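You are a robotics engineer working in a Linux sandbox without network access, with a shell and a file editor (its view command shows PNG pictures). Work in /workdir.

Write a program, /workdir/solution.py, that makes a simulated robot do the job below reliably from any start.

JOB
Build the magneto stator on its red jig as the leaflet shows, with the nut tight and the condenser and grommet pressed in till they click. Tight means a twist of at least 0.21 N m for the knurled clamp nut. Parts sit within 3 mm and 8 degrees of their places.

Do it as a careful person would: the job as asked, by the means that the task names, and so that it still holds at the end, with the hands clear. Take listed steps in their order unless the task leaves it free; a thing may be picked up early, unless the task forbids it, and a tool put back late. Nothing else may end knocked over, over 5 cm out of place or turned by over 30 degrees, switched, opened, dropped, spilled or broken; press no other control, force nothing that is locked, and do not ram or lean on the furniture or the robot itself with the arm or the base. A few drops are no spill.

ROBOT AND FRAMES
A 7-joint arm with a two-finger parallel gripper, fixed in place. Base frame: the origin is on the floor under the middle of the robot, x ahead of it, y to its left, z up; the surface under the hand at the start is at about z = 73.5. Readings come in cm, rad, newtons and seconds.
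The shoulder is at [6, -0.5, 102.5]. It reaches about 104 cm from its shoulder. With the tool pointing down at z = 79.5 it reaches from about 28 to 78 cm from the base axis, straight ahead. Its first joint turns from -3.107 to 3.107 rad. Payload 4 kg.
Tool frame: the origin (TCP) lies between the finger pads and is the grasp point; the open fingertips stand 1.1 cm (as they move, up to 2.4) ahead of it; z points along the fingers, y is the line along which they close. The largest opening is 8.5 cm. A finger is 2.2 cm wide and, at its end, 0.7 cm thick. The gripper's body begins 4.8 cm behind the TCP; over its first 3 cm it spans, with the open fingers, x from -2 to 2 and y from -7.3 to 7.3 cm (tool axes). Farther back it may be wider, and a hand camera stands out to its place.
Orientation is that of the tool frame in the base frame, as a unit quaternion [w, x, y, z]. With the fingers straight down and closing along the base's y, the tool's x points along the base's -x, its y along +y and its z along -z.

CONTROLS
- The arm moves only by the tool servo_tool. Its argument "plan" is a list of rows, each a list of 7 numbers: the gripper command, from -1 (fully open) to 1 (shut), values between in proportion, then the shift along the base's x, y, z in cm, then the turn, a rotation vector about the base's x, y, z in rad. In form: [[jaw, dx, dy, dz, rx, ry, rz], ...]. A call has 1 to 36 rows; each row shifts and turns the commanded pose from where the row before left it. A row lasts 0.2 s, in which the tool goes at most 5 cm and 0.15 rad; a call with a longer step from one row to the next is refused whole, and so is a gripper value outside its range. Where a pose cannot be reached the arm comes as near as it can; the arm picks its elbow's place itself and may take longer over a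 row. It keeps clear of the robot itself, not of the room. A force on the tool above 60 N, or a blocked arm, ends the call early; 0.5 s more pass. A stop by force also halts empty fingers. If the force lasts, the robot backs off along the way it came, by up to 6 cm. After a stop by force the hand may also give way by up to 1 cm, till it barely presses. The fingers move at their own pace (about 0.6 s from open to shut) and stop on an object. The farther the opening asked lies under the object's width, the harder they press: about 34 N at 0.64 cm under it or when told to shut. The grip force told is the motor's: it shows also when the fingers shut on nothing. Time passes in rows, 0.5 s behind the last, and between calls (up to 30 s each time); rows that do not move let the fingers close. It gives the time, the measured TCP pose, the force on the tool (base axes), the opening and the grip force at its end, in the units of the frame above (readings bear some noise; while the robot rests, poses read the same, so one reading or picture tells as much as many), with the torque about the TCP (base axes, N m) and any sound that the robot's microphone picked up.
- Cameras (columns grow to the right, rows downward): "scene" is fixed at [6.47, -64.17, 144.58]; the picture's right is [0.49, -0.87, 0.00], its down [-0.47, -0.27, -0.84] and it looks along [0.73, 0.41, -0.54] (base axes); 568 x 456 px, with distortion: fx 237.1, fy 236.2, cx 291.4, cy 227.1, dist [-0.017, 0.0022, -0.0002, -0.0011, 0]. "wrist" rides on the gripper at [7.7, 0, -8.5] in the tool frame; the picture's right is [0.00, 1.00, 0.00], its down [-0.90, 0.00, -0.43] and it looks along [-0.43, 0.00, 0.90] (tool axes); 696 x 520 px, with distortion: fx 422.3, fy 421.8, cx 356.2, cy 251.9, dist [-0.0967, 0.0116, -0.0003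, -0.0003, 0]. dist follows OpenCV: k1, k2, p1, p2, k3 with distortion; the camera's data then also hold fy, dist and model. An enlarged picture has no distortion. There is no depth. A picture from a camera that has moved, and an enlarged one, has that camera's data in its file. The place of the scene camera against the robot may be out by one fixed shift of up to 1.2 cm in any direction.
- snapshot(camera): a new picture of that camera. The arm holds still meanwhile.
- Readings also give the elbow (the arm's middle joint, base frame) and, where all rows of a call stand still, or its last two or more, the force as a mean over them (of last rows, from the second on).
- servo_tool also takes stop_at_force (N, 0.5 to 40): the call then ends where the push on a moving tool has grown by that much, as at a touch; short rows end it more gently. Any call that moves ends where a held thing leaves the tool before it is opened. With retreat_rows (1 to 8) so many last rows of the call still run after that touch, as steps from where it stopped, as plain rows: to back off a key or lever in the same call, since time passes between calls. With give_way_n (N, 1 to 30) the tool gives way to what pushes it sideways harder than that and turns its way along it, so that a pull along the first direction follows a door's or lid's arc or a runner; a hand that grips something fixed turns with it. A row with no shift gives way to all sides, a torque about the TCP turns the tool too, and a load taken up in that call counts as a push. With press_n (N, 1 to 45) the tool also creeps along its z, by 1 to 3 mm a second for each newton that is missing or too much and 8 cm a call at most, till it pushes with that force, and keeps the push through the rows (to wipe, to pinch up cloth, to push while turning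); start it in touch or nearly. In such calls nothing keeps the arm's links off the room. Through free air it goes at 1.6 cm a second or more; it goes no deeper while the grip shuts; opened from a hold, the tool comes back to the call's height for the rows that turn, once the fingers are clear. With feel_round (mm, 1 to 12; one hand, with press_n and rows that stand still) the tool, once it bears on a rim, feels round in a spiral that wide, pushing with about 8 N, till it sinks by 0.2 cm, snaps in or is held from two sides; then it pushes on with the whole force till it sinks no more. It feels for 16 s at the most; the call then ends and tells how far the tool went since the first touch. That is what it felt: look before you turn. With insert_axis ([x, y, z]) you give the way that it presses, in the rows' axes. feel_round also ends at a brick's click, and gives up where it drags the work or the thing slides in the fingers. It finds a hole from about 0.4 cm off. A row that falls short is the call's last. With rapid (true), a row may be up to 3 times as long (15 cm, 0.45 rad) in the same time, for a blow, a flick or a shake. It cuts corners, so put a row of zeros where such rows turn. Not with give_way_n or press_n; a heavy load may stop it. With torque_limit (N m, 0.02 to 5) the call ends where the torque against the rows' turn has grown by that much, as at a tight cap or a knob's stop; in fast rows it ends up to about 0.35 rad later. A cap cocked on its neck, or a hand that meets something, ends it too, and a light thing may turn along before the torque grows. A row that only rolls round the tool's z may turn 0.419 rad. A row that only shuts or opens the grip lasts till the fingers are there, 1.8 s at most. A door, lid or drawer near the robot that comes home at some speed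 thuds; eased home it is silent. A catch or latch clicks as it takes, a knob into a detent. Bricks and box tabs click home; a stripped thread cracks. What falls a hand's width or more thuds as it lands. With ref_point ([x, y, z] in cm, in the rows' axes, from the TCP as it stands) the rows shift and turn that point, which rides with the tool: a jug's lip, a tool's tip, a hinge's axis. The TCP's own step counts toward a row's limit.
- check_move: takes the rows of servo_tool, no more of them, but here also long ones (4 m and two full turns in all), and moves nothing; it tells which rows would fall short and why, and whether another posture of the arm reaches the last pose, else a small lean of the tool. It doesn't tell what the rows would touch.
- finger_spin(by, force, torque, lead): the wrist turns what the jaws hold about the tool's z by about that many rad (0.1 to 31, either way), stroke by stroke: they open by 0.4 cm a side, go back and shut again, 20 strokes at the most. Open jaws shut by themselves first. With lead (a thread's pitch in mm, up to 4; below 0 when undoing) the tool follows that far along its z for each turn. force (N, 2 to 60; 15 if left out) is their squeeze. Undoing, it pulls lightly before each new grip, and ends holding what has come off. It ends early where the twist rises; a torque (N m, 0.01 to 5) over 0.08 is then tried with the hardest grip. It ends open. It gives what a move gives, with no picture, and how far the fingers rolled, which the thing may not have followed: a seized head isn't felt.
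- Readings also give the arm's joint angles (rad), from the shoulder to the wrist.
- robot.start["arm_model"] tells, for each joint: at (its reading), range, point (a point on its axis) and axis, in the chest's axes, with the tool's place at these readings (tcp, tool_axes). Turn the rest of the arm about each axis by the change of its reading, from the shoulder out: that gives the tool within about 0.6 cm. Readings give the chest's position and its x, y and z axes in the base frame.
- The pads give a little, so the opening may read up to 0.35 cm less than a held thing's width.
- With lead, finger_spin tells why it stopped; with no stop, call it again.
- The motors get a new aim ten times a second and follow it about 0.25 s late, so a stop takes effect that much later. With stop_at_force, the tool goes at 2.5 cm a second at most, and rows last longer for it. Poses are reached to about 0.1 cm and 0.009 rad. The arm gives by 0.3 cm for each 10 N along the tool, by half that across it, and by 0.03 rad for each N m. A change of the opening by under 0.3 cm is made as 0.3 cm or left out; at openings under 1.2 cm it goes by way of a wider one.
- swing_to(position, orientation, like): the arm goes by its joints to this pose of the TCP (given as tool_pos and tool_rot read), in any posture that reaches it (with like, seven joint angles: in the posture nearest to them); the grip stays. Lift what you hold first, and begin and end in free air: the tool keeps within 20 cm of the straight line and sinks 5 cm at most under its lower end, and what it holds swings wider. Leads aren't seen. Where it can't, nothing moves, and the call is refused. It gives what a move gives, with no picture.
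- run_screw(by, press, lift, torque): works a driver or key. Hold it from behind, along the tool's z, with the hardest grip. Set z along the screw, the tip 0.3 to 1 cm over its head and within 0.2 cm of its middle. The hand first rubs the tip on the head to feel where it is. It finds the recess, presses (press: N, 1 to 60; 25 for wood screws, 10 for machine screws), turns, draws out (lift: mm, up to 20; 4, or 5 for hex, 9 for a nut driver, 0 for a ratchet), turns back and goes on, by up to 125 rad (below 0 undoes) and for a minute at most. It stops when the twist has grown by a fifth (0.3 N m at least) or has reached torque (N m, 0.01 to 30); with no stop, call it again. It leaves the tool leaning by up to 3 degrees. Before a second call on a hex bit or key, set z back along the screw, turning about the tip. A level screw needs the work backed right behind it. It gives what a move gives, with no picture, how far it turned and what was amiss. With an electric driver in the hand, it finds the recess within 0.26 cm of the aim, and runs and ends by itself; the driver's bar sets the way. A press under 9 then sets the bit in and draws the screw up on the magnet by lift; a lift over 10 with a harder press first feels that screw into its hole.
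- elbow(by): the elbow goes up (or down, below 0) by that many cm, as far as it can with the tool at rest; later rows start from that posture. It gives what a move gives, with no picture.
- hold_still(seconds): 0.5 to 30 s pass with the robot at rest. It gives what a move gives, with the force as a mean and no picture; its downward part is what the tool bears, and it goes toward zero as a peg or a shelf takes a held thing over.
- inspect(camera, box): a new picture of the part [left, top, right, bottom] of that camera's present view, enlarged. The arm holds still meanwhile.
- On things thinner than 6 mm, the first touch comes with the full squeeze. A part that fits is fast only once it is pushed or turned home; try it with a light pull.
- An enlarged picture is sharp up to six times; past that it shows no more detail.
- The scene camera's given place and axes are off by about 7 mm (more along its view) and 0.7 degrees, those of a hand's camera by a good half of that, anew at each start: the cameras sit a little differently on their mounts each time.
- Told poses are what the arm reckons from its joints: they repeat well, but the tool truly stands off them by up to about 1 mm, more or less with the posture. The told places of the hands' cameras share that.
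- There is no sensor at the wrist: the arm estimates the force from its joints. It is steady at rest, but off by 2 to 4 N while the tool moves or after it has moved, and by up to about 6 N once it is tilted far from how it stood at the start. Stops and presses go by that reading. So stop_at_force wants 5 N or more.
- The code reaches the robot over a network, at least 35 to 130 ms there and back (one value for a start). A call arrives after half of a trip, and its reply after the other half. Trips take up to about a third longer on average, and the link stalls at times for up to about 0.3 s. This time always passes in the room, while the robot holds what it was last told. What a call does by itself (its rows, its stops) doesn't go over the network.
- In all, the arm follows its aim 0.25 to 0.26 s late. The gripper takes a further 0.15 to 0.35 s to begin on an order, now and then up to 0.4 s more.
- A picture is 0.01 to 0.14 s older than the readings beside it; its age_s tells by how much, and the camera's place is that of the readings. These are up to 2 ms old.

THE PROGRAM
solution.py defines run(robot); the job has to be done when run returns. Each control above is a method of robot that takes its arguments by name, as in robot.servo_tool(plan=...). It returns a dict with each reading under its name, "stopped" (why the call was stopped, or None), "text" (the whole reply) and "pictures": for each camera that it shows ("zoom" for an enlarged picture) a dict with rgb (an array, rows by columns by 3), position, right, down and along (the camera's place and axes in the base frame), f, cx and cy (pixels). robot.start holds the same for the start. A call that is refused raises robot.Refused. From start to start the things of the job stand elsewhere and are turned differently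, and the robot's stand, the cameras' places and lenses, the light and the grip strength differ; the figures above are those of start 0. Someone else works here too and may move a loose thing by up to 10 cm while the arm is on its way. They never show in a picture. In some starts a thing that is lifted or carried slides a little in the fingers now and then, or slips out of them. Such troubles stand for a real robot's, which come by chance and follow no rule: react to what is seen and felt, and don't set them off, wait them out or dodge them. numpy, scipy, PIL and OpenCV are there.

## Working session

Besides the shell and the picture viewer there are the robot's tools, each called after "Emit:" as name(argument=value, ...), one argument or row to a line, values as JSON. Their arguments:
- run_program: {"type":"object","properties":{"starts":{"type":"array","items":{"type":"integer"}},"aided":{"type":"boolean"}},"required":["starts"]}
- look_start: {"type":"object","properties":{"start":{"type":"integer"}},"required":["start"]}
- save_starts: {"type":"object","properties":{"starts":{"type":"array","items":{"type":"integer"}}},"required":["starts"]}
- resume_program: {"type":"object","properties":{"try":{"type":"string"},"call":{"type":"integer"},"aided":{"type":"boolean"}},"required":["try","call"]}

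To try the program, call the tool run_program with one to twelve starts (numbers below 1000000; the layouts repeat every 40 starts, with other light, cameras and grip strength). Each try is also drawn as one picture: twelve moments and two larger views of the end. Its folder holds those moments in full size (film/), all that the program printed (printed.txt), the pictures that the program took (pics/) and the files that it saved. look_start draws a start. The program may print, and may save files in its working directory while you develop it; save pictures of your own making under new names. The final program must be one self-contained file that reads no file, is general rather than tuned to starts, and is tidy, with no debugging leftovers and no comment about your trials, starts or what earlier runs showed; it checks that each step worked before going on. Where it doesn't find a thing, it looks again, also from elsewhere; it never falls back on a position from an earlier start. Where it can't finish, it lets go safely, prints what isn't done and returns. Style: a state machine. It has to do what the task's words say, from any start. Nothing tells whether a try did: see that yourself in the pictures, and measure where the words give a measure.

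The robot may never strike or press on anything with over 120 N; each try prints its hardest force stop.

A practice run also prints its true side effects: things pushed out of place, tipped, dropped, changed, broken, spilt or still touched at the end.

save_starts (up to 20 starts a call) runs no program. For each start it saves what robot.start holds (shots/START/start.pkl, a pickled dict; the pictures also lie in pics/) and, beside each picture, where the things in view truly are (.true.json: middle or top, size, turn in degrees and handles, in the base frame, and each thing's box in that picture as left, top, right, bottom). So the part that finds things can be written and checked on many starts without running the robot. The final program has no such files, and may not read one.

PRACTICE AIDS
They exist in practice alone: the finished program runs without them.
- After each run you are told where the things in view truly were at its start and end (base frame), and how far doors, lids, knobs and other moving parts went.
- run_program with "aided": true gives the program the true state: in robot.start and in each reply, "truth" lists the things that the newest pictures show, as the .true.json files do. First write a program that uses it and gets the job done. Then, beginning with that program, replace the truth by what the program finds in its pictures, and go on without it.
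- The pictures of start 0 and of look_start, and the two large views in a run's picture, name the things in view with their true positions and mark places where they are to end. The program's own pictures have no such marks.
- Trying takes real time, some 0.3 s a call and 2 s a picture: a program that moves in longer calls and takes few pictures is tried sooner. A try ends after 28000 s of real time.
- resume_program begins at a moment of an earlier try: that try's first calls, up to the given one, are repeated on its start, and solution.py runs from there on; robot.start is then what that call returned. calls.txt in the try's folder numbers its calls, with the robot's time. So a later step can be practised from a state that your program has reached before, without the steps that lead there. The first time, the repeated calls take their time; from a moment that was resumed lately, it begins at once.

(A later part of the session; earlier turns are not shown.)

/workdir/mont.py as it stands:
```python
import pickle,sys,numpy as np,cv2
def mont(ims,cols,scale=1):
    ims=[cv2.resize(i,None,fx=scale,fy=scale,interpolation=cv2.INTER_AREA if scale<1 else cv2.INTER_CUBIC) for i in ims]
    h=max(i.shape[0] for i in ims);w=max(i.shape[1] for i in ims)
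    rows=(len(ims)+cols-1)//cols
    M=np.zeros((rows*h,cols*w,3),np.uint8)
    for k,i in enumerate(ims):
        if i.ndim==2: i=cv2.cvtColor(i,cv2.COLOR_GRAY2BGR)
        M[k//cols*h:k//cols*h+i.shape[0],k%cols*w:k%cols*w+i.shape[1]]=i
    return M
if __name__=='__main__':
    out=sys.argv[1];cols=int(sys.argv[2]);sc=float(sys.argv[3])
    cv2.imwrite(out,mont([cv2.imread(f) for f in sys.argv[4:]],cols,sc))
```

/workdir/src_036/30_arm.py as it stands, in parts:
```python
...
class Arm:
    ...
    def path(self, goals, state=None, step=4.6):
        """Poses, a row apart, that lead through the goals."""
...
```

```bash
cd /workdir; cat lg.sh; grep -n "RECOVER" runs/037_start128/log.txt; t=$(grep "RECOVER" runs/037_start128/log.txt | head -1 | awk '{print int($1)}'); ./lg.sh 037_start128 $((t-50)) $((t+120)) | cut -c1-230
```

```text
#!/bin/bash
# lg.sh run from to [grep -v pattern]
sed -E 's/ ?\|? ?joints allow a turn[^]]*\]//; s/mean force: [^]]*\]//; s/; the commanded pose now lies.*got//; s/the force on the tool changed by as much as was asked/FORCE/; s/\{.stop_at_force.: ([0-9]+)\}/sf\1/; s/servo_ //; s/  +/ /g' /workdir/runs/$1/log.txt | awk -v a=${2:-0} -v b=${3:-99999} '$1+0>=a && $1+0<=b'
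592: 901.8 RECOVER peg the part has left the fingers p117 
 855.7 #395 7 [ 8.28 -17.83 3.56] F [-0. -0. 1.] w 2.36 e123 q7 0.5
 855.7 fit116 pick sup 0.98 seen 10 shift [0.02 0.02 0.02] turn [ 0. -0. 0.6]
 856.7 #397 1 [ 8.31 -17.86 2.67] F [-0. -1. 2.] w 2.36 e123 q7 0.5
 859.2 #398 9 sf7 [ 8.28 -17.8 0.54] F [-0. -0. 2.] w 2.36 e122 q7 0.4
 860.4 #399 1 [ 8.35 -17.85 0.54] F [ 0. -1. 1.] w 1.15 e122 q7 0.4 
 861.8 #400 4 [ 8.25 -17.85 3.57] F [ 1. -0. 0.] w 1.15 e123 q7 0.4
 861.8 CARRY peg p110 
 865.5 #401 15 [0.18 5.53 7.49] F [ 0. -1. 0.] w 1.15 e130 q7 1.1
 865.5 ALIGN peg p110 
 865.5 fit117 refit_grip sup 0.95 seen 8 shift [-0.13 -0. 0.01] turn [ 0.6 -0.1 0.1]
 865.5 fit118 refit_grip sup 0.96 seen 8 shift [-0.17 -0. 0.05] turn [ 0.6 -0. 0.4]
 865.5 fit119 refit sup 0.94 seen 22 shift [ 0.02 -0.01 -0. ] turn [-0. 0. 0.1]
 866.6 #403 1 [0.1 5.52 7.46] F [ 1. -1. -2.] w 1.15 e130 q7 1.1
 868.3 #404 5 sf7 [0.1 5.54 6.23] F [-1. -0. 1.] w 1.15 e130 q7 1.0
 868.3 fit120 refit_grip sup 0.91 seen 8 shift [-0.03 0. 0.05] turn [0.1 0.1 0. ]
 868.3 fit121 refit_grip sup 0.93 seen 8 shift [-0.1 0. 0.12] turn [0. 0.2 0.2]
 868.3 fit122 refit sup 0.92 seen 17 shift [-0.01 0.03 -0.01] turn [-0. 0. 0.]
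 869.3 #406 1 sf7 [0.11 5.53 6.13] F [-1. -1. 0.] w 1.15 e130 q7 1.0
 869.3 INSERT peg p112 
 872.6 #407 13 sf7 [0.1 5.57 5.01] F [ 1. -2. 2.] w 1.15 e129 q7 1.0
 873.8 #408 1 [0.1 5.57 5.01] F [ 1. -2. 2.] w 1.83 e129 q7 1.0 
 875.0 #409 3 [0.16 5.57 9.07] F [ 1. -2. 3.] w 1.83 e131 q7 1.1
 875.0 CHECK peg p112 
 876.7 #410 5 [ 0.32 9.49 14.24] F [-0. -0. 1.] w 8.49 e132 q7 1.1
 879.9 #412 11 [ 4.15 7.02 14.3 ] F [2. 1. 1.] w 8.49 e130 q7 0.2
 879.9 fit123 refit sup 0.90 seen 59 shift [ 0.02 -0.02 0.04] turn [ 0. -0. -0.]
 879.9 fit124 seated sup 0.94 seen 18 shift [-0.03 -0.01 0.11] turn [ 0.3 -0.1 0. ]
 879.9 NEXT_SEAT peg p114 (real 2225 cpu 80)
 879.9 CHOOSE peg p114 
 879.9 LOCATE peg p114 
 883.0 #414 9 [ 10.47 -10.66 9.88] F [1. 1. 0.] w 8.49 e123 q7 1.2
 886.1 #416 11 [ 7. -17.15 9.98] F [0. 0. 1.] w 8.49 e125 q7 2.2
 886.1 study peg [ 14.3 -16.9 -2.1] t0 s11/0.92
 886.1 PICK peg p116 
 886.1 plan w1.20 tilt5 camlo u0.60 d0.50 play0.55
 893.1 #418 8 [ 14.69 -17.18 3.78] F [1. 0. 2.] w 2.36 e117 q7 2.6
 893.1 fit125 pick sup 0.87 seen 10 shift [-0.01 0.01 0.01] turn [0. 0.1 1. ]
 894.2 #420 1 [ 14.64 -17.11 2.81] F [ 1. -1. 2.] w 2.36 e117 q7 2.6
 896.6 #421 9 sf7 [ 14.62 -17.1 0.59] F [ 1. -2. 1.] w 2.36 e116 q7 2.6
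 897.8 #422 1 [ 14.63 -17.12 0.64] F [ 1. -2. 2.] w 1.21 e116 q7 2.6 
 899.2 #423 4 [ 14.68 -17.18 3.65] F [ 2. -1. 1.] w 1.21 e117 q7 2.6
 899.2 CARRY peg p117 
 901.8 #424 31 [ 9.89 -12.14 11.58] F [-0. -1. 1.] w 0.0 e125 q7 1.8 | heard: thud | stopped in row 10: the held thing left the tool; the commanded pose is now the measured one
 901.8 RECOVER peg the part has left the fingers p117 
 903.0 #425 3 [ 9.91 -12.13 15.64] F [-0. 2. 1.] w 0.0 e126 q7 1.8
 903.0 CHOOSE peg p117 
 903.0 SEARCH peg p117 
 905.5 #426 8 [ 1.8 -2.8 20.88] F [ 1. -1. 1.] w 8.49 e133 q7 2.0
 905.5 study terminal block [ 11.2 -13.1 -2.2] t0 s20/0.91; condenser [14.2 -3.6 -2.4] t90 s23/0.93; peg [ 11.7 -14.1 -2.6] t90 s5/0.93
 905.5 CHOOSE peg p118 
 905.5 LOCATE peg p118 
 911.4 #428 10 [-17.83 -12.37 9.5 ] F [0. 1. 2.] w 8.49 e140 q7 2.0
 913.6 #430 7 [ -9.41 -11.52 8.83] F [ 0. -1. 2.] w 8.49 e137 q7 1.5
 913.6 study peg [-15.1 -16.4 -3.1] t0 s11/0.90
 913.6 PICK peg p120 
 913.6 plan w1.20 tilt0 camhi u-0.60 d0.60 play0.55
 919.4 #432 6 [-15.07 -15.81 2.6 ] F [ 1. -1. -0.] w 2.29 e136 q7 1.5
 919.4 fit126 pick sup 0.91 seen 10 shift [ 0.02 -0.03 0.02] turn [ 0.1 -0. 0.1]
 920.4 #434 1 [-15.15 -15.86 1.61] F [ 1. -1. 0.] w 2.29 e136 q7 1.5
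 922.9 #435 9 sf7 [-15.08 -15.85 -0.56] F [ 3. -1. 0.] w 2.29 e135 q7 1.5
 924.1 #436 1 [-15.07 -15.85 -0.54] F [ 3. -1. 0.] w 1.15 e135 q7 1.5 
 925.5 #437 4 [-15.05 -15.86 2.55] F [ 0. 1. -0.] w 1.15 e136 q7 1.5
 925.5 CARRY peg p121 
 929.2 #438 14 [-4.83 2.75 7.39] F [-0. 1. 0.] w 1.15 e132 q7 2.1
 929.2 ALIGN peg p121 
 929.2 fit127 refit_grip sup 0.98 seen 8 shift [-0.01 -0. 0.04] turn [-0. -0.1 -0.1]
 929.2 fit128 refit_grip sup 0.98 seen 8 shift [-0.04 0. 0.09] turn [ 0. -0. -0.4]
 929.2 fit129 refit sup 0.94 seen 23 shift [-0.04 0.01 -0.02] turn [-0. -0. -0.1]
 930.3 #440 1 [-4.8 2.74 7.41] F [-1. 1. -0.] w 1.15 e132 q7 2.1
 931.9 #441 5 sf7 [-4.86 2.75 6.21] F [-0. 1. 1.] w 1.15 e131 q7 2.1
 931.9 fit130 refit_grip sup 0.96 seen 8 shift [-0.03 0. 0.04] turn [ 0. -0.1 -0. ]
 931.9 fit131 refit_grip sup 0.97 seen 8 shift [-0.08 0. 0.09] turn [ 0. -0. -0.2]
 931.9 fit132 refit sup 0.92 seen 17 shift [-0. 0.01 -0.01] turn [-0. -0. 0.]
 933.0 #443 1 sf7 [-4.8 2.84 6.26] F [-0. 1. 1.] w 1.15 e131 q7 2.1
 933.0 INSERT peg p123 
 936.4 #444 14 sf7 [-4.73 2.77 5.11] F [ 2. -0. 1.] w 1.15 e131 q7 2.1
 937.6 #445 1 [-4.8 2.8 5.04] F [-0. 0. -1.] w 1.83 e131 q7 2.1 
 938.9 #446 3 [-4.77 2.79 9.12] F [ 2. -1. -0.] w 1.83 e133 q7 2.1
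 938.9 CHECK peg p123 
 940.8 #447 6 [-8.02 5.14 14.3 ] F [-0. 1. 1.] w 8.53 e136 q7 2.0
 943.6 #449 10 [-3.89 7.16 14.29] F [ 0. -3. -1.] w 8.53 e135 q7 1.1
 943.6 fit133 refit sup 0.95 seen 56 shift [ 0.02 0. -0.02] turn [-0. -0. 0.]
 943.6 fit134 seated sup 0.94 seen 18 shift [ 0.04 -0.02 0.07] turn [0.2 0.1 0. ]
 943.6 NEXT_SEAT peg p125 (real 2352 cpu 93)
 943.6 CHOOSE peg p125 
 943.6 LOCATE peg p125 
 947.1 #451 12 [ 7.65 -25.54 8.83] F [3. 1. 1.] w 8.53 e123 q7 1.2
 950.3 #453 11 [ 2.75 -30.99 8.96] F [1. 2. 2.] w 8.53 e126 q7 2.2
 950.3 study peg [ 10. -32.4 -3.1] t0 s11/0.88
 950.3 PICK peg p127 
 950.3 plan w1.20 tilt5 camlo u0.30 d0.10 play0.55
 957.9 #455 8 [ 10.04 -32.39 3.15] F [3. 0. 2.] w 2.29 e118 q7 2.6
 957.9 fit135 pick sup 0.86 seen 10 shift [-0.02 0.02 0.01] turn [0.1 0.1 0.6]
 958.9 #457 1 [ 10.05 -32.39 2.17] F [1. 1. 1.] w 2.29 e117 q7 2.6
 961.3 #458 9 sf7 [ 10.01 -32.44 -0.04] F [2. 1. 1.] w 2.29 e116 q7 2.6
 962.6 #459 1 [ 10.01 -32.43 -0.04] F [2. 1. 2.] w 1.21 e116 q7 2.6 
 964.0 #460 4 [ 10.06 -32.45 3.03] F [2. 1. 1.] w 1.21 e118 q7 2.6
 964.0 CARRY peg p128 
 967.5 #461 13 [-4.26 -2.36 7.89] F [ 1. -2. 1.] w 1.21 e134 q7 2.5
 967.5 ALIGN peg p128 
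 967.5 fit136 refit_grip sup 0.95 seen 8 shift [-0.06 -0. 0.04] turn [ 0.4 -0.2 -0. ]
 967.5 fit137 refit_grip sup 0.93 seen 8 shift [-0.1 -0. 0.1] turn [ 0.3 -0.1 -0.6]
 967.5 fit138 refit sup 0.92 seen 20 shift [-0.03 0. 0. ] turn [ 0. 0. -0.]
 968.6 #463 1 [-4.22 -2.43 7.93] F [ 1. -2. 0.] w 1.21 e134 q7 2.5
 970.2 #464 5 sf7 [-4.25 -2.36 6.7 ] F [ 2. -0. 2.] w 1.21 e133 q7 2.5
 970.2 fit139 refit_grip sup 0.96 seen 8 shift [-0.02 -0. 0.03] turn [-0.2 0.2 -0.1]
 970.2 fit140 refit_grip sup 0.96 seen 8 shift [-0.06 0. 0.09] turn [-0.2 0.2 -0.6]
 970.2 fit141 refit sup 0.95 seen 16 shift [ 0.02 -0.01 0.01] turn [ 0. 0. -0.]
 971.3 #466 1 sf7 [-4.24 -2.37 6.74] F [ 2. -0. 2.] w 1.21 e133 q7 2.5
 971.3 INSERT peg p130 
 974.7 #467 14 sf7 [-4.22 -2.41 5.6 ] F [1. 0. 2.] w 1.21 e133 q7 2.5
 975.9 #468 1 [-4.21 -2.42 5.49] F [2. 0. 2.] w 1.83 e133 q7 2.5 
 977.1 #469 3 [-4.2 -2.42 9.55] F [ 1. -0. -0.] w 1.83 e134 q7 2.5
 977.1 CHECK peg p130 
 979.2 #470 6 [-8.76 -1.6 14.33] F [ 0. -1. 1.] w 8.53 e137 q7 2.5
 982.2 #472 11 [-5.79 1.88 14.28] F [ 0. 2. -0.] w 8.53 e136 q7 1.6
 982.2 fit142 refit sup 0.95 seen 49 shift [0.01 0.04 0.05] turn [ 0. 0.1 -0. ]
 982.2 fit143 seated sup 0.96 seen 18 shift [-0.01 0.05 0.12] turn [0. 0.1 0. ]
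 982.2 NEXT_SEAT peg p132 (real 2426 cpu 99)
 982.2 CHOOSE peg p132 
 982.2 LOCATE peg p132 
 985.5 #474 10 [ 10.58 -25.47 9.03] F [ 2. -0. 0.] w 8.53 e119 q7 1.8
 988.1 #476 9 [ 6.74 -24.86 5.76] F [-0. 2. -0.] w 8.53 e130 q7 1.8
 988.1 study peg [ 16.3 -30. -3.1] t0 s10/0.89
 988.1 PICK peg p134 
 988.1 plan w1.20 tilt15 camlo u0.30 d0.30 play0.55
 995.3 #478 8 [ 16.11 -29.91 2.93] F [1. 1. 2.] w 2.29 e118 q7 2.7
 995.3 fit144 pick sup 0.90 seen 9 shift [-0. -0. 0.01] turn [ 0.2 0.3 -0.7]
 996.3 #480 1 [ 16.12 -29.88 2.03] F [1. 1. 1.] w 2.29 e117 q7 2.7
 998.8 #481 9 sf7 [ 16.08 -29.85 -0.25] F [ 0. 1. -0.] w 2.29 e116 q7 2.7
1000.0 #482 1 [ 16.08 -29.85 -0.24] F [0. 1. 0.] w 1.21 e116 q7 2.7 
1001.4 #483 4 [ 16.12 -29.94 2.82] F [ 0. -1. -0.] w 1.15 e118 q7 2.7
1001.4 CARRY peg p135 
1003.8 #484 8 [ 4.72 -18.03 3.83] F [0. 0. 0.] w 1.15 e130 q7 2.4
1003.8 ALIGN peg p135 
1003.8 fit145 refit_grip sup 0.92 seen 7 shift [-0.04 0. 0.06] turn [ 0.5 0.1 -0.1]
1003.8 fit146 refit_grip sup 0.96 seen 7 shift [-0.12 0. 0.17] turn [ 0.4 -0. 0.2]
1003.8 fit147 refit sup 0.91 seen 37 shift [ 0.03 -0.03 0.01] turn [-0.1 -0. -0.1]
1005.0 #486 1 [ 4.7 -18.05 3.78] F [0. 0. 0.] w 1.15 e130 q7 2.4
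1006.4 #487 4 sf7 [ 4.73 -18.09 2.61] F [-1. -0. 1.] w 1.15 e129 q7 2.4
1006.4 fit148 refit_grip sup 0.91 seen 7 shift [-0.05 -0. 0.06] turn [ 0. -0.4 0. ]
1006.4 fit149 refit_grip sup 0.91 seen 7 shift [-0.11 0. 0.15] turn [ 0. -0.3 0.1]
1006.4 fit150 refit sup 0.96 seen 34 shift [-0.02 -0. 0. ] turn [-0. 0. -0.]
1007.5 #489 1 sf7 [ 4.68 -18.14 2.62] F [-1. -0. 2.] w 1.15 e129 q7 2.4
1007.5 INSERT peg p137 
1010.1 #490 10 sf7 [ 4.71 -18.16 1.79] F [-2. -0. 1.] w 1.15 e129 q7 2.4
1010.1 LEAVE peg p137 
1011.3 #491 1 [ 4.71 -18.16 1.79] F [-2. -0. 1.] w 2.11 e129 q7 2.4 
1012.5 #492 3 [ 4.65 -18.08 5.9 ] F [0. 0. 1.] w 2.11 e131 q7 2.4
1012.5 LOCATE peg p137 
1015.1 #493 9 [ 2.19 -14.23 11.58] F [-0. 1. 1.] w 8.53 e130 q7 2.1
1018.0 #495 10 [ 7.06 -13.84 11.58] F [1. 2. 1.] w 8.53 e127 q7 1.2
1018.0 study peg [ 4.9 -18.3 -1.7] t0 s10/0.88
1018.0 PICK peg p139 
1018.0 plan w1.20 tilt0 camhi u-0.00 d0.10 play0.55
```

```bash
cd /workdir; grep -E "^ *[0-9.]+ [A-Z_]+ " runs/037_start128/log.txt | awk '$1>1000' | cut -c1-70 | tr -s ' ' | tr '\n' ';' | cut -c1-3000; echo; grep -n "study" runs/037_start128/log.txt | tail -60 | cut -c1-220
```

```text
1001.4 CARRY peg p135 ;1003.8 ALIGN peg p135 ;1007.5 INSERT peg p137 ;1010.1 LEAVE peg p137 ;1012.5 LOCATE peg p137 ;1018.0 PICK peg p139 ;1030.4 CARRY peg p140 ;1032.9 ALIGN peg p140 ;1036.7 INSERT peg p142 ;1043.1 CHECK peg p142 ;1047.9 NEXT_SEAT peg p144 (real 2564 cpu 110);1047.9 CHOOSE peg p144 ;1047.9 LOCATE peg p144 ;1054.2 CHOOSE peg p146 ;1054.2 SEARCH peg p146 ;1061.2 CHOOSE peg p147 ;1061.2 SEARCH peg p147 ;1061.2 SURVEY peg p147 ;1096.9 CHOOSE peg p159 ;1096.9 SEARCH peg p159 ;1109.3 CHOOSE peg p161 ;1109.3 SEARCH peg p161 ;1109.3 SEARCH_STATOR peg p161 ;1156.7 CHOOSE peg p170 ;1156.7 SEARCH peg p170 ;1156.7 CHECK peg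 p170 ;1172.3 CHOOSE peg p176 ;1172.3 SEARCH peg p176 ;1172.3 SURVEY peg p176 ;1204.8 CHOOSE peg p188 ;1204.8 SEARCH peg p188 ;1215.7 CHOOSE peg p190 ;1215.7 SEARCH peg p190 ;1215.7 SEARCH_STATOR peg p190 ;1261.5 CHOOSE peg p199 ;1261.5 SEARCH peg p199 ;1261.5 CHECK peg p199 ;1277.0 CHOOSE peg p205 ;1277.0 SEARCH peg p205 ;1277.0 SURVEY peg p205 ;1350.7 CHOOSE peg p229 ;1350.7 SEARCH peg p229 ;1369.1 CHOOSE peg p231 ;1369.1 SEARCH peg p231 ;1407.5 CHOOSE peg p233 ;1407.5 SEARCH peg p233 ;1415.7 CHOOSE peg p235 ;1415.7 SEARCH peg p235 ;1447.8 CHOOSE peg p237 ;1447.8 SEARCH peg p237 ;1459.0 CHOOSE peg p239 ;1459.0 SEARCH peg p239 ;1467.9 CHOOSE peg p241 ;1467.9 SEARCH peg p241 ;1467.9 SEARCH_STATOR peg p241 ;1519.1 CHOOSE peg p250 ;1519.1 SEARCH peg p250 ;1519.1 CHECK peg p250 ;1536.5 CHOOSE peg p256 ;1536.5 SEARCH peg p256 ;1536.5 SURVEY peg p256 ;1618.8 CHOOSE peg p280 ;1618.8 LOCATE peg p280 ;1635.6 CHOOSE peg p282 ;1635.6 SEARCH peg p282 ;1641.8 CHOOSE peg p283 ;1641.8 LOCATE peg p283 ;1648.9 CHOOSE peg p285 ;1648.9 SEARCH peg p285 ;1655.5 CHOOSE peg p286 ;1655.5 LOCATE peg p286 ;1661.8 CHOOSE peg p288 ;1661.8 SEARCH peg p288 ;1669.8 CHOOSE peg p289 ;1669.8 LOCATE peg p289 ;1678.8 CHOOSE peg p291 ;1678.8 SEARCH peg p291 ;1684.5 CHOOSE peg p292 ;1684.5 LOCATE peg p292 ;1692.3 CHOOSE peg p294 ;1692.3 SEARCH peg p294 ;1699.0 CHOOSE peg p295 ;1699.0 LOCATE peg p295 ;1706.0 CHOOSE peg p297 ;1706.0 SEARCH peg p297 ;1712.8 CHOOSE peg p298 ;1712.8 SEARCH peg p298 ;1720.6 CHOOSE peg p300 ;1720.6 SEARCH peg p300 ;1728.8 CHOOSE peg p302 ;1728.8 SEARCH peg p302 ;1737.3 CHOOSE peg p304 ;1737.3 SEARCH peg p304 ;1749.6 CHOOSE peg p306 ;1749.6 SEARCH peg p306 ;1758.3 CHOOSE peg p308 ;1758.3 SEARCH peg p308 ;1758.3 GIVE_UP peg too many tries at finding it p308 ;

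171: 236.8    study nut [-6.  16.  -2.5] t0 s38/0.87
241: 502.5    study blue coil [ -9.6 -25.3  -2.1] t0 s32/0.95
285: 557.2    study green coil [ 8.2 -7.1 -2.1] t0 s30/0.98
328: 602.4    study copper coil [-1.6 -9.5 -2.1] t0 s28/0.97; peg [ -2.7 -13.   -2.1] t0 s11/0.98
369: 656.2    study copper coil [  0.2 -22.1  -2.1] t0 s31/0.98
410: 705.5    study copper coil [ -2.8 -26.6  -2.1] t0 s33/0.97
455: 756.8    study copper coil [  3.1 -30.9  -2.1] t0 s31/0.96
511: 814.0    study peg [ -2.7 -13.   -2.1] t0 s11/0.97
546: 849.0    study peg [  7.7 -18.   -2.1] t0 s11/0.95
581: 886.1    study peg [ 14.3 -16.9  -2.1] t0 s11/0.92
597: 905.5    study terminal block [ 11.2 -13.1  -2.2] t0 s20/0.91; condenser [14.2 -3.6 -2.4] t90 s23/0.93; peg [ 11.7 -14.1  -2.6] t90 s5/0.93
602: 913.6    study peg [-15.1 -16.4  -3.1] t0 s11/0.90
637: 950.3    study peg [ 10.  -32.4  -3.1] t0 s11/0.88
672: 988.1    study peg [ 16.3 -30.   -3.1] t0 s10/0.89
701:1018.0    study peg [  4.9 -18.3  -1.7] t0 s10/0.88
736:1054.2    study terminal block [ 11.2 -13.1  -2.2] t0 s18/0.78
740:1061.2    study terminal block [ 11.1 -13.1  -2.2] t0 s16/0.78; condenser [14.1 -3.6 -2.4] t90 s22/0.88
756:1096.9    study pickup [13.5  4.  -2.4] t0 s30/1.00
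757:1096.9    study nut [ 11.5 -13.   -1.7] t90 s7/0.80
758:1096.9    study condenser [14.2 -3.7 -2.4] t90 s20/0.88
759:1096.9    study grommet [ -2.6 -34.8  -3.4] t180 s18/0.93
764:1109.3    study terminal block [ 11.2 -13.1  -2.2] t0 s13/0.74
771:1120.6    study stator 
815:1204.8    study pickup [13.6  4.1 -2.4] t0 s25/1.00
816:1204.8    study nut [ 10.7 -13.3  -1.7] t90 s17/0.86
817:1204.8    study condenser [14.2 -3.7 -2.4] t90 s21/0.89
818:1204.8    study grommet [ -2.6 -34.8  -3.4] t180 s19/0.97
823:1215.7    study terminal block [ 11.2 -13.2  -2.2] t0 s13/0.74
830:1229.1    study stator 
886:1350.7    study copper coil [15.4 49.6 -2.8] t90 s18/0.74
887:1350.7    study pickup [13.5  4.1 -2.4] t0 s25/1.00
888:1350.7    study nut [ 10.9 -13.3  -1.7] t90 s13/0.78; condenser [14.2 -3.7 -2.4] t90 s19/0.88
889:1350.7    study grommet [ -2.5 -34.8  -3.4] t180 s18/0.95
894:1369.1    study 
899:1407.5    study 
904:1415.7    study 
909:1447.8    study 
914:1459.0    study terminal block [ 11.2 -13.1  -2.2] t0 s13/0.72
919:1467.9    study 
926:1483.3    study stator 
983:1618.8    study pickup [13.6  4.1 -2.4] t0 s14/1.00
984:1618.8    study terminal block [ 11.2 -13.1  -2.2] t0 s17/0.82; condenser [14.2 -3.6 -2.4] t90 s24/0.91; peg [ 12.1 -13.9  -2.3] t31 s3/0.83
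985:1618.8    study grommet [ -2.6 -34.8  -3.4] t180 s17/0.96
990:1635.6    study terminal block [ 11.2 -13.1  -2.2] t0 s17/0.77
994:1641.8    study condenser [14.2 -3.6 -2.4] t90 s24/0.87; terminal block [ 11.2 -13.1  -2.2] t0 s19/0.85; peg [ 11.7 -14.4  -2.3] t33 s5/0.98
999:1648.9    study terminal block [ 11.2 -13.1  -2.2] t0 s16/0.71
1003:1655.5    study terminal block [ 11.2 -13.1  -2.2] t0 s19/0.89; condenser [14.2 -3.6 -2.4] t90 s23/0.92; peg [ 11.7 -14.   -2.6] t90 s5/0.92
1008:1661.8    study terminal block [ 11.1 -13.1  -2.2] t0 s16/0.75
1012:1669.8    study terminal block [ 11.1 -13.1  -2.2] t0 s15/0.78; condenser [14.1 -3.6 -2.4] t90 s22/0.85; peg [ 11.7 -13.4  -2.1] t11 s3/0.87
1017:1678.8    study terminal block [ 11.2 -13.2  -2.2] t0 s14/0.75
1021:1684.5    study condenser [14.2 -3.6 -2.4] t90 s25/0.87; terminal block [ 11.2 -13.1  -2.2] t0 s19/0.87; peg [ 11.4 -14.7  -2.5] t41 s5/0.97
1026:1692.3    study terminal block [ 11.2 -13.1  -2.2] t0 s17/0.77
1030:1699.0    study terminal block [ 11.2 -13.2  -2.2] t0 s18/0.89; condenser [14.2 -3.7 -2.4] t90 s23/0.90; peg [ 11.9 -14.2  -2.3] t35 s4/0.88
1035:1706.0    study terminal block [ 11.2 -13.1  -2.2] t0 s15/0.74
1039:1712.8    study terminal block [ 11.1 -13.1  -2.2] t0 s15/0.78; condenser [14.1 -3.6 -2.4] t90 s22/0.89
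1044:1720.6    study 
1049:1728.8    study 
1054:1737.3    study 
1059:1749.6    study 
1064:1758.3    study 
```

```bash
cd /workdir; cat pv.py; cat rs.py; python3 - <<'E'
import glob,os,cv2
from mont import mont
fs=sorted(glob.glob('runs/037_start128/pics/*zoom.png'),key=lambda f:int(os.path.basename(f).split('_')[0]))
ims=[]
for p in (118,145,146,147,160,161,189,190,281,282):
    im=cv2.resize(cv2.imread(fs[p-1]),(696,520)); cv2.putText(im,str(p),(4,40),0,1.4,(0,255,255),3); ims.append(im)
cv2.imwrite('v/a.png',mont(ims,4,0.62))
E
```

```text
"""pv.py cols scale crop run:n,n ... -> v/a.png ; n = picture number in the log (pN), fN = fit picture"""
import sys,glob,os,cv2
from mont import mont
ims=[]; c=float(sys.argv[3])
for a in sys.argv[4:]:
    r,ns=a.split(':'); fs=sorted(glob.glob(f'runs/{r}/pics/*zoom.png'),key=lambda f:int(os.path.basename(f).split('_')[0]))
    for n in ns.split(','):
        im=cv2.imread(f'runs/{r}/fit/{int(n[1:]):03d}.jpg')[:,:696] if n[0]=='f' else cv2.resize(cv2.imread(fs[int(n)-1]),(696,520))
        im=im[int(260*(1-c)):int(260*(1+c)),int(348*(1-c)):int(348*(1+c))].copy(); cv2.putText(im,n,(4,im.shape[0]-8),0,0.8,(255,255,255),2); ims.append(im)
cv2.imwrite('v/a.png',mont(ims,int(sys.argv[1]),float(sys.argv[2])))
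"""Replay of a run's state.pkl: R=Run('013_start4'); R.view(n); B,arm,S=R.at(t)"""
from dev import *
import time
KN={k.name:k for k in KINDS}
class Run:
    def __init__(s,r):
        s.r=r; d=pickle.load(open(f'runs/{r}/state.pkl','rb')); s.states=d['states']; s.views={v[0]:v for v in d['views']}
        s.files=sorted(glob.glob(f'runs/{r}/pics/*zoom.png'),key=lambda f:int(os.path.basename(f).split('_')[0])); s.start=int(r.split('start')[1])
    def view(s,n):
        _,t,pose,tool,w=s.views[n]; return View(loadpic(s.files[n-1]),pose,tool,w)
    def at(s,t,k=-1):
        S=[x for x in s.states if x['t']<=t+0.06]; S=[x for x in S if x['t']==S[-1]['t']][k]
        B=Bench.__new__(Bench); B.jig=Part(Kind('jig',JIG,[],[]),S['jig']); B.board=S.get('board',S['jig']); B.colour=S['colour']; B.leaflet=S['leaflet']
        full=leaflet_steps(B.jig); B.seats=[]; i=0
        for name,at,filled in S['seats']:
            while full[i].kind.name!=name: i+=1
            full[i].at,full[i].filled=at,filled; B.seats.append(full[i]); i+=1
        B.rack=[Seat(PEG,Seat(Kind('rack',FIXTURES,[],[]),B.jig,shift(),0),at,1.25,.7,tilt=MOST_TILT) for at in RACK_HOLES]
        B.loose=[Part(KN[n],T) for n,T in S['loose']]; B.lumps=[Part(KN[n],T) for n,T in S['lumps']]
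        class FR: start=pickle.load(open('shots/0/start.pkl','rb'))
        arm=Arm(FR); arm.pose=arm.aim=S['tool']; arm.roll=S['roll']
        S=dict(S); S['seat']=None if S['seat'] is None else B.seats[S['seat']]
        if S['part']: S['part']=next((p for p in B.loose if np.allclose(p.pose,S['part'][1])),Part(KN[S['part'][0]],S['part'][1]))
        if S['grip']: S['grip']=Grip(KN[S['grip'][0]],*S['grip'][1:])
        return B,arm,S
def desc(B,p): return '%s %s t%.0f s%.1f/%.2f'%(p.kind.name,apply(inv(B.jig.pose),p.middle).round(1),np.degrees(np.arccos(np.clip(p.pose[2,2],-1,1))),p.score,p.support)
```

View /workdir/v/a.png

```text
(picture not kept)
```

```bash
cd /workdir; sed -n 1,290p src/50_find.py
```

```text
# ---------------------------------------------------------------- finding loose parts

# A colour is (warmth, tint, light): log ratios red to blue, green to both, and brightness, each
# counted from the board's. Each stuff has a line through the colours it takes on in light and
# shade, and a spread round that line.
COLOURS = {
    'board': ([(0, 0, 0.25), (0, 0, -0.1), (-0.02, 0, -0.45), (0, 0, -0.9)], (0.045, 0.016, 0.15)),
    'table': ([(-0.76, -0.04, 0.05), (-0.74, -0.04, -0.35), (-0.68, -0.03, -0.9)], (0.055, 0.02, 0.15)),
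    'beech': ([(0.1, -0.07, 0.05), (0.2, -0.07, -0.4), (0.35, -0.06, -1.0)], (0.1, 0.03, 0.2)),
    'alu': ([(-0.46, -0.05, 0.65), (-0.46, -0.05, 0.25), (-0.35, -0.04, 0)], (0.05, 0.02, 0.15)),
    'iron': ([(-0.5, -0.06, 0.2), (-0.5, -0.06, -0.3), (-0.3, -0.04, -0.9)], (0.07, 0.02, 0.2)),
    'steel': ([(-0.45, -0.05, 0.8), (-0.45, -0.05, 0.2), (-0.38, -0.04, -0.6)], (0.12, 0.025, 0.2)),
    'white': ([(-0.42, -0.04, 0.7), (-0.38, -0.04, 0.4), (-0.32, -0.03, -0.1)], (0.09, 0.025, 0.15)),
    'black': ([(-0.45, -0.05, -0.5), (-0.42, -0.05, -1.0), (-0.35, -0.05, -1.7)], (0.16, 0.035, 0.2)),
    'red': ([(0.25, -0.3, 0), (0.45, -0.35, -0.5), (0.5, -0.35, -1.1)], (0.2, 0.08, 0.25)),
    'copper': ([(0.1, -0.11, 0.2), (0.6, -0.15, -0.4), (0.6, -0.14, -1.2)], (0.3, 0.04, 0.25)),
    'blue': ([(-1.35, -0.1, 0.1), (-1.45, -0.11, -0.3), (-1.2, -0.11, -1.1)], (0.15, 0.04, 0.2)),
    'green': ([(-0.62, 0.45, 0.1), (-0.66, 0.57, -0.3), (-0.5, 0.45, -1.1)], (0.1, 0.1, 0.2)),
    'yellow': ([(0.7, 0.32, 0.25), (0.9, 0.38, -0.1), (1.15, 0.45, -0.9)], (0.2, 0.08, 0.2)),
    'brass': ([(-0.2, 0.1, 0.7), (0.45, 0.2, 0.3), (0.55, 0.2, -0.3), (0.7, 0.25, -1.0)], (0.25, 0.07, 0.25))}
COLOURS['chrome'] = COLOURS['steel']
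STUFFS, METALS = list(COLOURS), ('alu', 'iron', 'steel')
# The most that a wrong colour counts against each stuff: chrome mirrors what lies round it.
DOUBTS = np.float32([0.5 if stuff == 'chrome' else 3 for stuff in STUFFS])
SHADES = [np.arange(-2.0, 1.9, 0.035), np.arange(-0.6, 0.9, 0.022), np.arange(-2.2, 1.1, 0.12)]


def colour_table():
    """Log odds of each stuff, against any odd colour, for each shade."""
    table = []
    for line, spread in COLOURS.values():
        knots = np.linspace(0, len(line) - 1, 10)
        bells = [np.exp(-0.5 * ((axis - np.interp(knots, range(len(line)), values)[:, None]) / s) ** 2) / s
                 for axis, values, s in zip(SHADES, np.transpose(line), spread)]
        table.append(np.log1p(np.einsum('ka,kb,kc->abc', *bells).ravel() / 4).astype(np.float16))
    return np.array(table)


ODDS = colour_table()
PART_ODDS = ODDS[STUFFS.index('alu'):].max(0)


class Evidence:
    """A view's colours, at half size, weighed against the things known to be in it."""

    def __init__(self, view, board_colour):
        self.view = view
        rgb = cv2.GaussianBlur(view.rgb.astype(np.float32), (0, 0), 1.2)[::2, ::2]
        r, g, b = np.moveaxis(np.log(rgb + 8) - np.log(board_colour + 8), 2, 0)
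        colour = np.stack([r - b, g - (r + b) / 2, (r + g + b) / 3], -1)
        colour[rgb.min(2) > 245] = COLOURS['white'][0][0]
        at = [np.round((c - axis[0]) / (axis[1] - axis[0])).astype(int)
              for c, axis in zip(np.moveaxis(colour, 2, 0), SHADES)]
        self.shade = np.ravel_multi_index(at, [len(axis) for axis in SHADES], mode='clip').astype(np.int32)
        self.known = np.maximum(self.odds('board'), self.odds('table'))
        self.open = np.pad(np.ones(np.subtract(self.shade.shape, 2), bool), 1)
        self.dismissed, self.lines = np.zeros_like(self.open), None

    def odds(self, stuff):
        return ODDS[STUFFS.index(stuff)][self.shade].astype(np.float32)

    def outline(self, pts, grow):
        """The pixels covered by the hull of these points, grown by that many cm."""
        mask = np.zeros(self.shade.shape, np.uint8)
        hull = cv2.convexHull(np.clip(self.view.pixels(pts) * 4, -1e5, 1e5).astype(np.int32))
        cv2.fillConvexPoly(mask, hull, 1, shift=3)
        cv2.polylines(mask, [hull], True, 1, int(np.clip(grow * self.view.scale(pts.mean(0)), 1, 40)), shift=3)
        return mask > 0

    def cover(self, model, pose):
        """Notes that this thing hides whatever there is to find in its pixels."""
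        for loft in model.lofts:
            verts = apply(pose, loft.verts.reshape(-1, 3))
            if model is CLUTTER:
                verts[:, 2] = verts[:, 2].min()
            self.open &= ~self.outline(verts, 0.2)

    def explain(self, model, pose, strictly=False):
        """Notes that this thing accounts for its pixels: for all, or strictly for those of its colours."""
        for loft in model.lofts:
            mask = self.outline(apply(pose, loft.verts.reshape(-1, 3)), 0.2)
            if mask.any():
                odds = self.odds(loft.stuff)
                if not strictly:
                    odds = np.maximum(odds, np.maximum(PART_ODDS[self.shade] - 0.3, 2))
                elif loft.stuff in METALS:
                    odds = np.max([self.odds(stuff) for stuff in METALS], 0)
                self.known[mask] = (odds if loft is PLATE.model.lofts[0] else np.maximum(self.known, odds))[mask]

    def trace(self, solids):
        """Maps the edges that these things lack, by strength and doubled angle: metal on metal shows only so."""
        view, scale = self.view, self.view.scale(solids[0][1][:3, 3])
        dv, du = np.gradient(np.log(view.smooth + 20), axis=(0, 1))
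        lines = ((dv - 1j * du) ** 2).sum(2)[::2, ::2]
        strange = np.uint8(self.open)
        for model, pose in solids:
            pts = apply(pose, model.pts[model.seen_edges(apply(inv(pose), view.eye))])
            for u, v in view.pixels(pts[view.clear(pts, solids, -0.1)]) / 2:
                cv2.circle(strange, (round(u), round(v)), int(0.06 * scale + 1), 0, -1)
            for loft in model.lofts:
                if loft.radius < 3 and loft.stuff not in ('alu', 'iron'):
                    strange[self.outline(apply(pose, loft.verts.reshape(-1, 3)), 0.2)] = 0
        self.lines = gaussian_filter(strange * lines / (abs(lines) + 0.003), 0.06 * scale) * 0.06 * scale

    def line_scores(self, model, turns, middles):
        """How much of the model's edges lies on the traced ones, for each of many poses."""
        if self.lines is None:
            return np.zeros(len(turns))
        some = slice(None, None, len(model.pts) // 150 + 1)
        back = turns.transpose(0, 2, 1)
        world = (model.pts[some] - model.middle) @ back + middles[:, None]
        toward = np.einsum('kij,kj->ki', back, self.view.eye - middles)
        left, right = toward @ model.left[some].T > 0, toward @ model.right[some].T > 0
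        uv = self.view.pixels(world)
        run = (self.view.pixels(world + model.along[some] * model.length[some, None] @ back) - uv) @ (1, 1j)
        lines = self.lines.ravel()[self.places(uv)] * np.conj(run) ** 2 / (abs(run) + 1e-6)
        shown = (left != right) | (left & model.sharp[some])
        return (lines.real * shown).sum(1) * some.step / self.view.scale(middles[0])

    def dismiss(self, blob):
        self.dismissed[(blob[:, 1] // 2).astype(int), (blob[:, 0] // 2).astype(int)] = True

    def places(self, uv):
        rows, columns = self.shade.shape
        return (np.clip(uv[..., 1] / 2 + 0.5, 0, rows - 1).astype(np.int32) * columns +
                np.clip(uv[..., 0] / 2 + 0.5, 0, columns - 1).astype(np.int32))

    def gain(self, stuffs, uv):
        """How much better than the known things the numbered stuffs account for those pixels."""
        at = self.places(uv)
        odds = ODDS.ravel()[stuffs * ODDS.shape[1] + self.shade.ravel()[at]]
        least = -DOUBTS[stuffs] * (1 if self.lines is None else odds < 1.5)
        return np.clip(odds - self.known.ravel()[at], least, 4) * self.open.ravel()[at]

    def blobs(self):
        """The pixels of each patch that the known things don't account for."""
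        odd = self.known < np.maximum(PART_ODDS[self.shade] - 0.5, 1.2)
        size = int(0.13 * self.view.scale(self.view.ground(self.view.size / 2, self.view.eye[2] - 28))) + 1
        if self.lines is not None:
            odd |= cv2.dilate(np.uint8(abs(self.lines) > 0.55), np.ones((2 * size, 2 * size))) > 0
        odd = (odd & self.open & ~self.dismissed).astype(np.uint8)
        odd = cv2.morphologyEx(odd, cv2.MORPH_OPEN, np.ones((size, size)))
        count, label = cv2.connectedComponents(cv2.morphologyEx(odd, cv2.MORPH_CLOSE, np.ones((size, size))))
        return [np.argwhere(label == k)[:, ::-1] * 2.0 for k in range(1, count)]


class Relief:
    """The height of the topmost surface at each place on and round the board, in cells of 1 mm.

    Where the room under the plate is to count, a second relief gives the floor of that cellar.
    """

    def __init__(self, board, solids, cellar=None):
        self.corner, self.cellar = board[:2, 3] - 60, cellar
        self.table = board[2, 3] + TABLE_Z
        self.maps = {0: np.full((1200, 1200), self.table, np.float32)}
        for model, pose in solids:
            for loft in model.lofts:
                self.add(loft, pose)
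                if model is FIXTURES and loft is model.lofts[0]:
                    for hole in (board @ RACK_HOLES)[:, :3, 3]:
                        cv2.circle(self.maps[0], tuple(map(int, self.cell(hole))), 4, hole[2], -1)

    def cell(self, pts):
        return np.clip((pts[..., :2] - self.corner) * 10 + 0.5, 0, 1199).astype(np.int32)

    def add(self, loft, pose):
        verts = apply(pose, loft.verts.reshape(-1, 3))
        low, high = self.cell(verts).min(0), self.cell(verts).max(0) + 1
        patch = self.maps[0][low[1]:high[1], low[0]:high[0]]
        mask = np.zeros(patch.shape, np.uint8)
        hull = cv2.convexHull((((verts[:, :2] - self.corner) * 10 - low) * 8).astype(np.int32))
        cv2.fillConvexPoly(mask, hull, 1, shift=3)
        x, y = (self.corner[k] + np.arange(low[k], high[k]) / 10 for k in (0, 1))
        top = np.full(patch.shape, verts[:, 2].max())
        for normal in loft.normals @ pose[:3, :3].T:
            if 0.2 < normal[2] < 0.99999:
                plane = (verts @ normal).max() - normal[0] * x - normal[1] * y[:, None]
                top = np.minimum(top, plane / normal[2])
        np.maximum(patch, top * mask, out=patch)

    def at(self, pts, grow=0.0):
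        """The greatest height within grow of each point."""
        if grow not in self.maps:
            size = (2 * round(grow * 10) + 1,) * 2
            shape = cv2.getStructuringElement(cv2.MORPH_ELLIPSE if grow < 1 else cv2.MORPH_RECT, size)
            self.maps[grow] = cv2.dilate(self.maps[0], shape)
        cell = self.cell(pts)
        return self.maps[grow][cell[..., 1], cell[..., 0]]

    def room(self, pts, grow=0.0):
        """How high each set of points keeps above everything."""
        z = pts[..., 2]
        room = z - self.at(pts, grow)
        if self.cellar:
            room = np.maximum(room, np.minimum(z - self.cellar.at(pts, grow), self.table - TABLE_Z - grow - z))
        return room.min(-1)

    def level_round(self, point, radius):
        ring = np.mgrid[-1:1:25j, -1:1:25j].reshape(2, -1).T
        return np.ptp(self.at(point[:2] + ring[norm(ring) <= 1] * radius)) < 0.1


class Finder:
    """Tells which part shows in a patch of some views, and how it lies."""

    def __init__(self, evidence, relief, others, kinds):
        self.evidence, self.relief, self.others, self.kinds = evidence, relief, others, kinds
        self.views = [e.view for e in evidence]
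        self.rng = np.random.default_rng(0)

    def colour_scores(self, model, turns, spots):
        """Sets the model down with each turn at each spot; returns its middles and their scores."""
        pts, normals, areas, lofts = model.skin
        stuffs = np.array([STUFFS.index(loft.stuff) for loft in model.lofts])[lofts]
        back = turns.transpose(0, 2, 1).astype(np.float32)
        world = (pts - model.middle).astype(np.float32) @ back
        world[..., :2] += spots[:, None]
        middles = np.c_[spots, (self.relief.at(world) - world[..., 2]).max(1)]
        world[..., 2] += middles[:, 2:]
        scores = 0
        for evidence in self.evidence:
            toward = np.einsum('kij,kj->ki', back, unit(evidence.view.eye - middles))
            shown = np.maximum(toward @ normals.T, 0) * areas
            scores = scores + (evidence.gain(stuffs, evidence.view.pixels(world)) * shown).sum(1)
            scores += 2 * evidence.line_scores(model, turns, middles)
        return middles, scores

    def swarm(self, model, spots, down=None):
        """The pose that suits the colours best: lying with that axis down, or in any way."""
        count = 300 if down is not None else 900
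        turns = Rotation.from_rotvec(self.rng.uniform(-PI, PI, (count, 1)) * EZ)
        if down is None:
            turns = Rotation.from_quat(self.rng.standard_normal((count, 4)))
            if model.radius > 4:
                turns = Rotation.from_rotvec(turns.as_rotvec() * (0.1, 0.1, 1.2))
        else:
            turns = turns * Rotation.from_rotvec(turn_between(down, -EZ))
        spots = spots[self.rng.integers(len(spots), size=count)]
        free = EZ if down is not None else np.array([1, 1, 1]) * min(1, 2 / model.radius)
        for size in (1, 0.7, 0.45, 0.3, 0.18, 0.1, 0):
            middles, scores = self.colour_scores(model, turns.as_matrix(), spots)
            best = np.argsort(-scores)[:int(3 + count * size / 12)]
            pick = np.r_[best, best[self.rng.integers(len(best), size=count // 2)]]
            noise = self.rng.standard_normal((len(pick), 5)) * size
            noise[:len(best)] = 0
            turns = Rotation.from_rotvec(noise[:, :3] * free * 0.4) * turns[pick]
            spots = spots[pick] + noise[:, 3:] * (0.2 + 0.12 * model.radius)
        return frame(middles[best[0]], turns[0].as_rotvec()) @ frame(-model.middle), scores[best[0]]

    def colour_score(self, model, pose):
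        """The area, in the mean of the views, times the log odds that the model gains there."""
        stuffs = np.array([STUFFS.index(loft.stuff) for loft in model.lofts])
        middle, back, total = apply(pose, model.middle), inv(pose), 0
        grid = np.mgrid[-1:1:48j, -1:1:48j].reshape(2, -1).T * model.radius * 1.15
        for evidence in self.evidence:
            view = evidence.view
            uv = view.pixels(middle) + grid * view.scale(middle)
            depth, lofts = model.cast(apply(back, view.eye), view.rays(uv) @ back[:3, :3].T)
            met = np.isfinite(depth)
            total += evidence.gain(stuffs[lofts[met]], uv[met]).sum() * (model.radius * 2.3 / 47) ** 2
            total += evidence.line_scores(model, pose[None, :3, :3], middle[None])[0]
        return total / len(self.evidence)

    def turn_plate(self, pose):
        """The plate's pose, turned so that its coloured dots lie on the pictures'."""
        turns = [pose @ rot_z(a) for a in np.arange(0, 2 * PI, 0.03)]
        votes = 0
        for dot in PLATE.model.lofts[-2:]:
            pts = np.array([apply(T, (dot.verts[0, ::4] + dot.middle) / 2) for T in turns])
            for e in self.evidence:
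                votes += np.maximum(e.gain(STUFFS.index(dot.stuff), e.view.pixels(pts)), 0).sum(1)
        return turns[np.convolve(np.tile(votes, 3), np.hanning(7), 'same')[len(turns):-len(turns)].argmax()]

    def polish(self, kind, pose):
        """The part drawn onto the edges, with its score and the share of its edges that show."""
        model = kind.model
        fit = Fit(self.views, model, pose, 0.35 * max(1, model.radius / 3), self.others)
        if kind is PLATE:
            fit = Fit(self.views, model, self.turn_plate(fit.pose), 0.4, self.others)
        part = Part(kind, fit.pose)
        floating = abs(self.relief.room(apply(fit.pose, model.skin[0])))
        askew = norm(turn_between(-fit.pose[2, :3], kind.rest_near(-fit.pose[2, :3])[0]))
        level = self.relief.level_round(part.middle, model.radius)
        part.support = fit.support
        part.score = self.colour_score(model, fit.pose) + fit.seen * (fit.support - 0.45) / len(self.views)
        part.score -= min(askew / 0.15, 1) * (2 if level else 0.7) + np.clip(5 * floating - 1, 0, 2)
        return part
```

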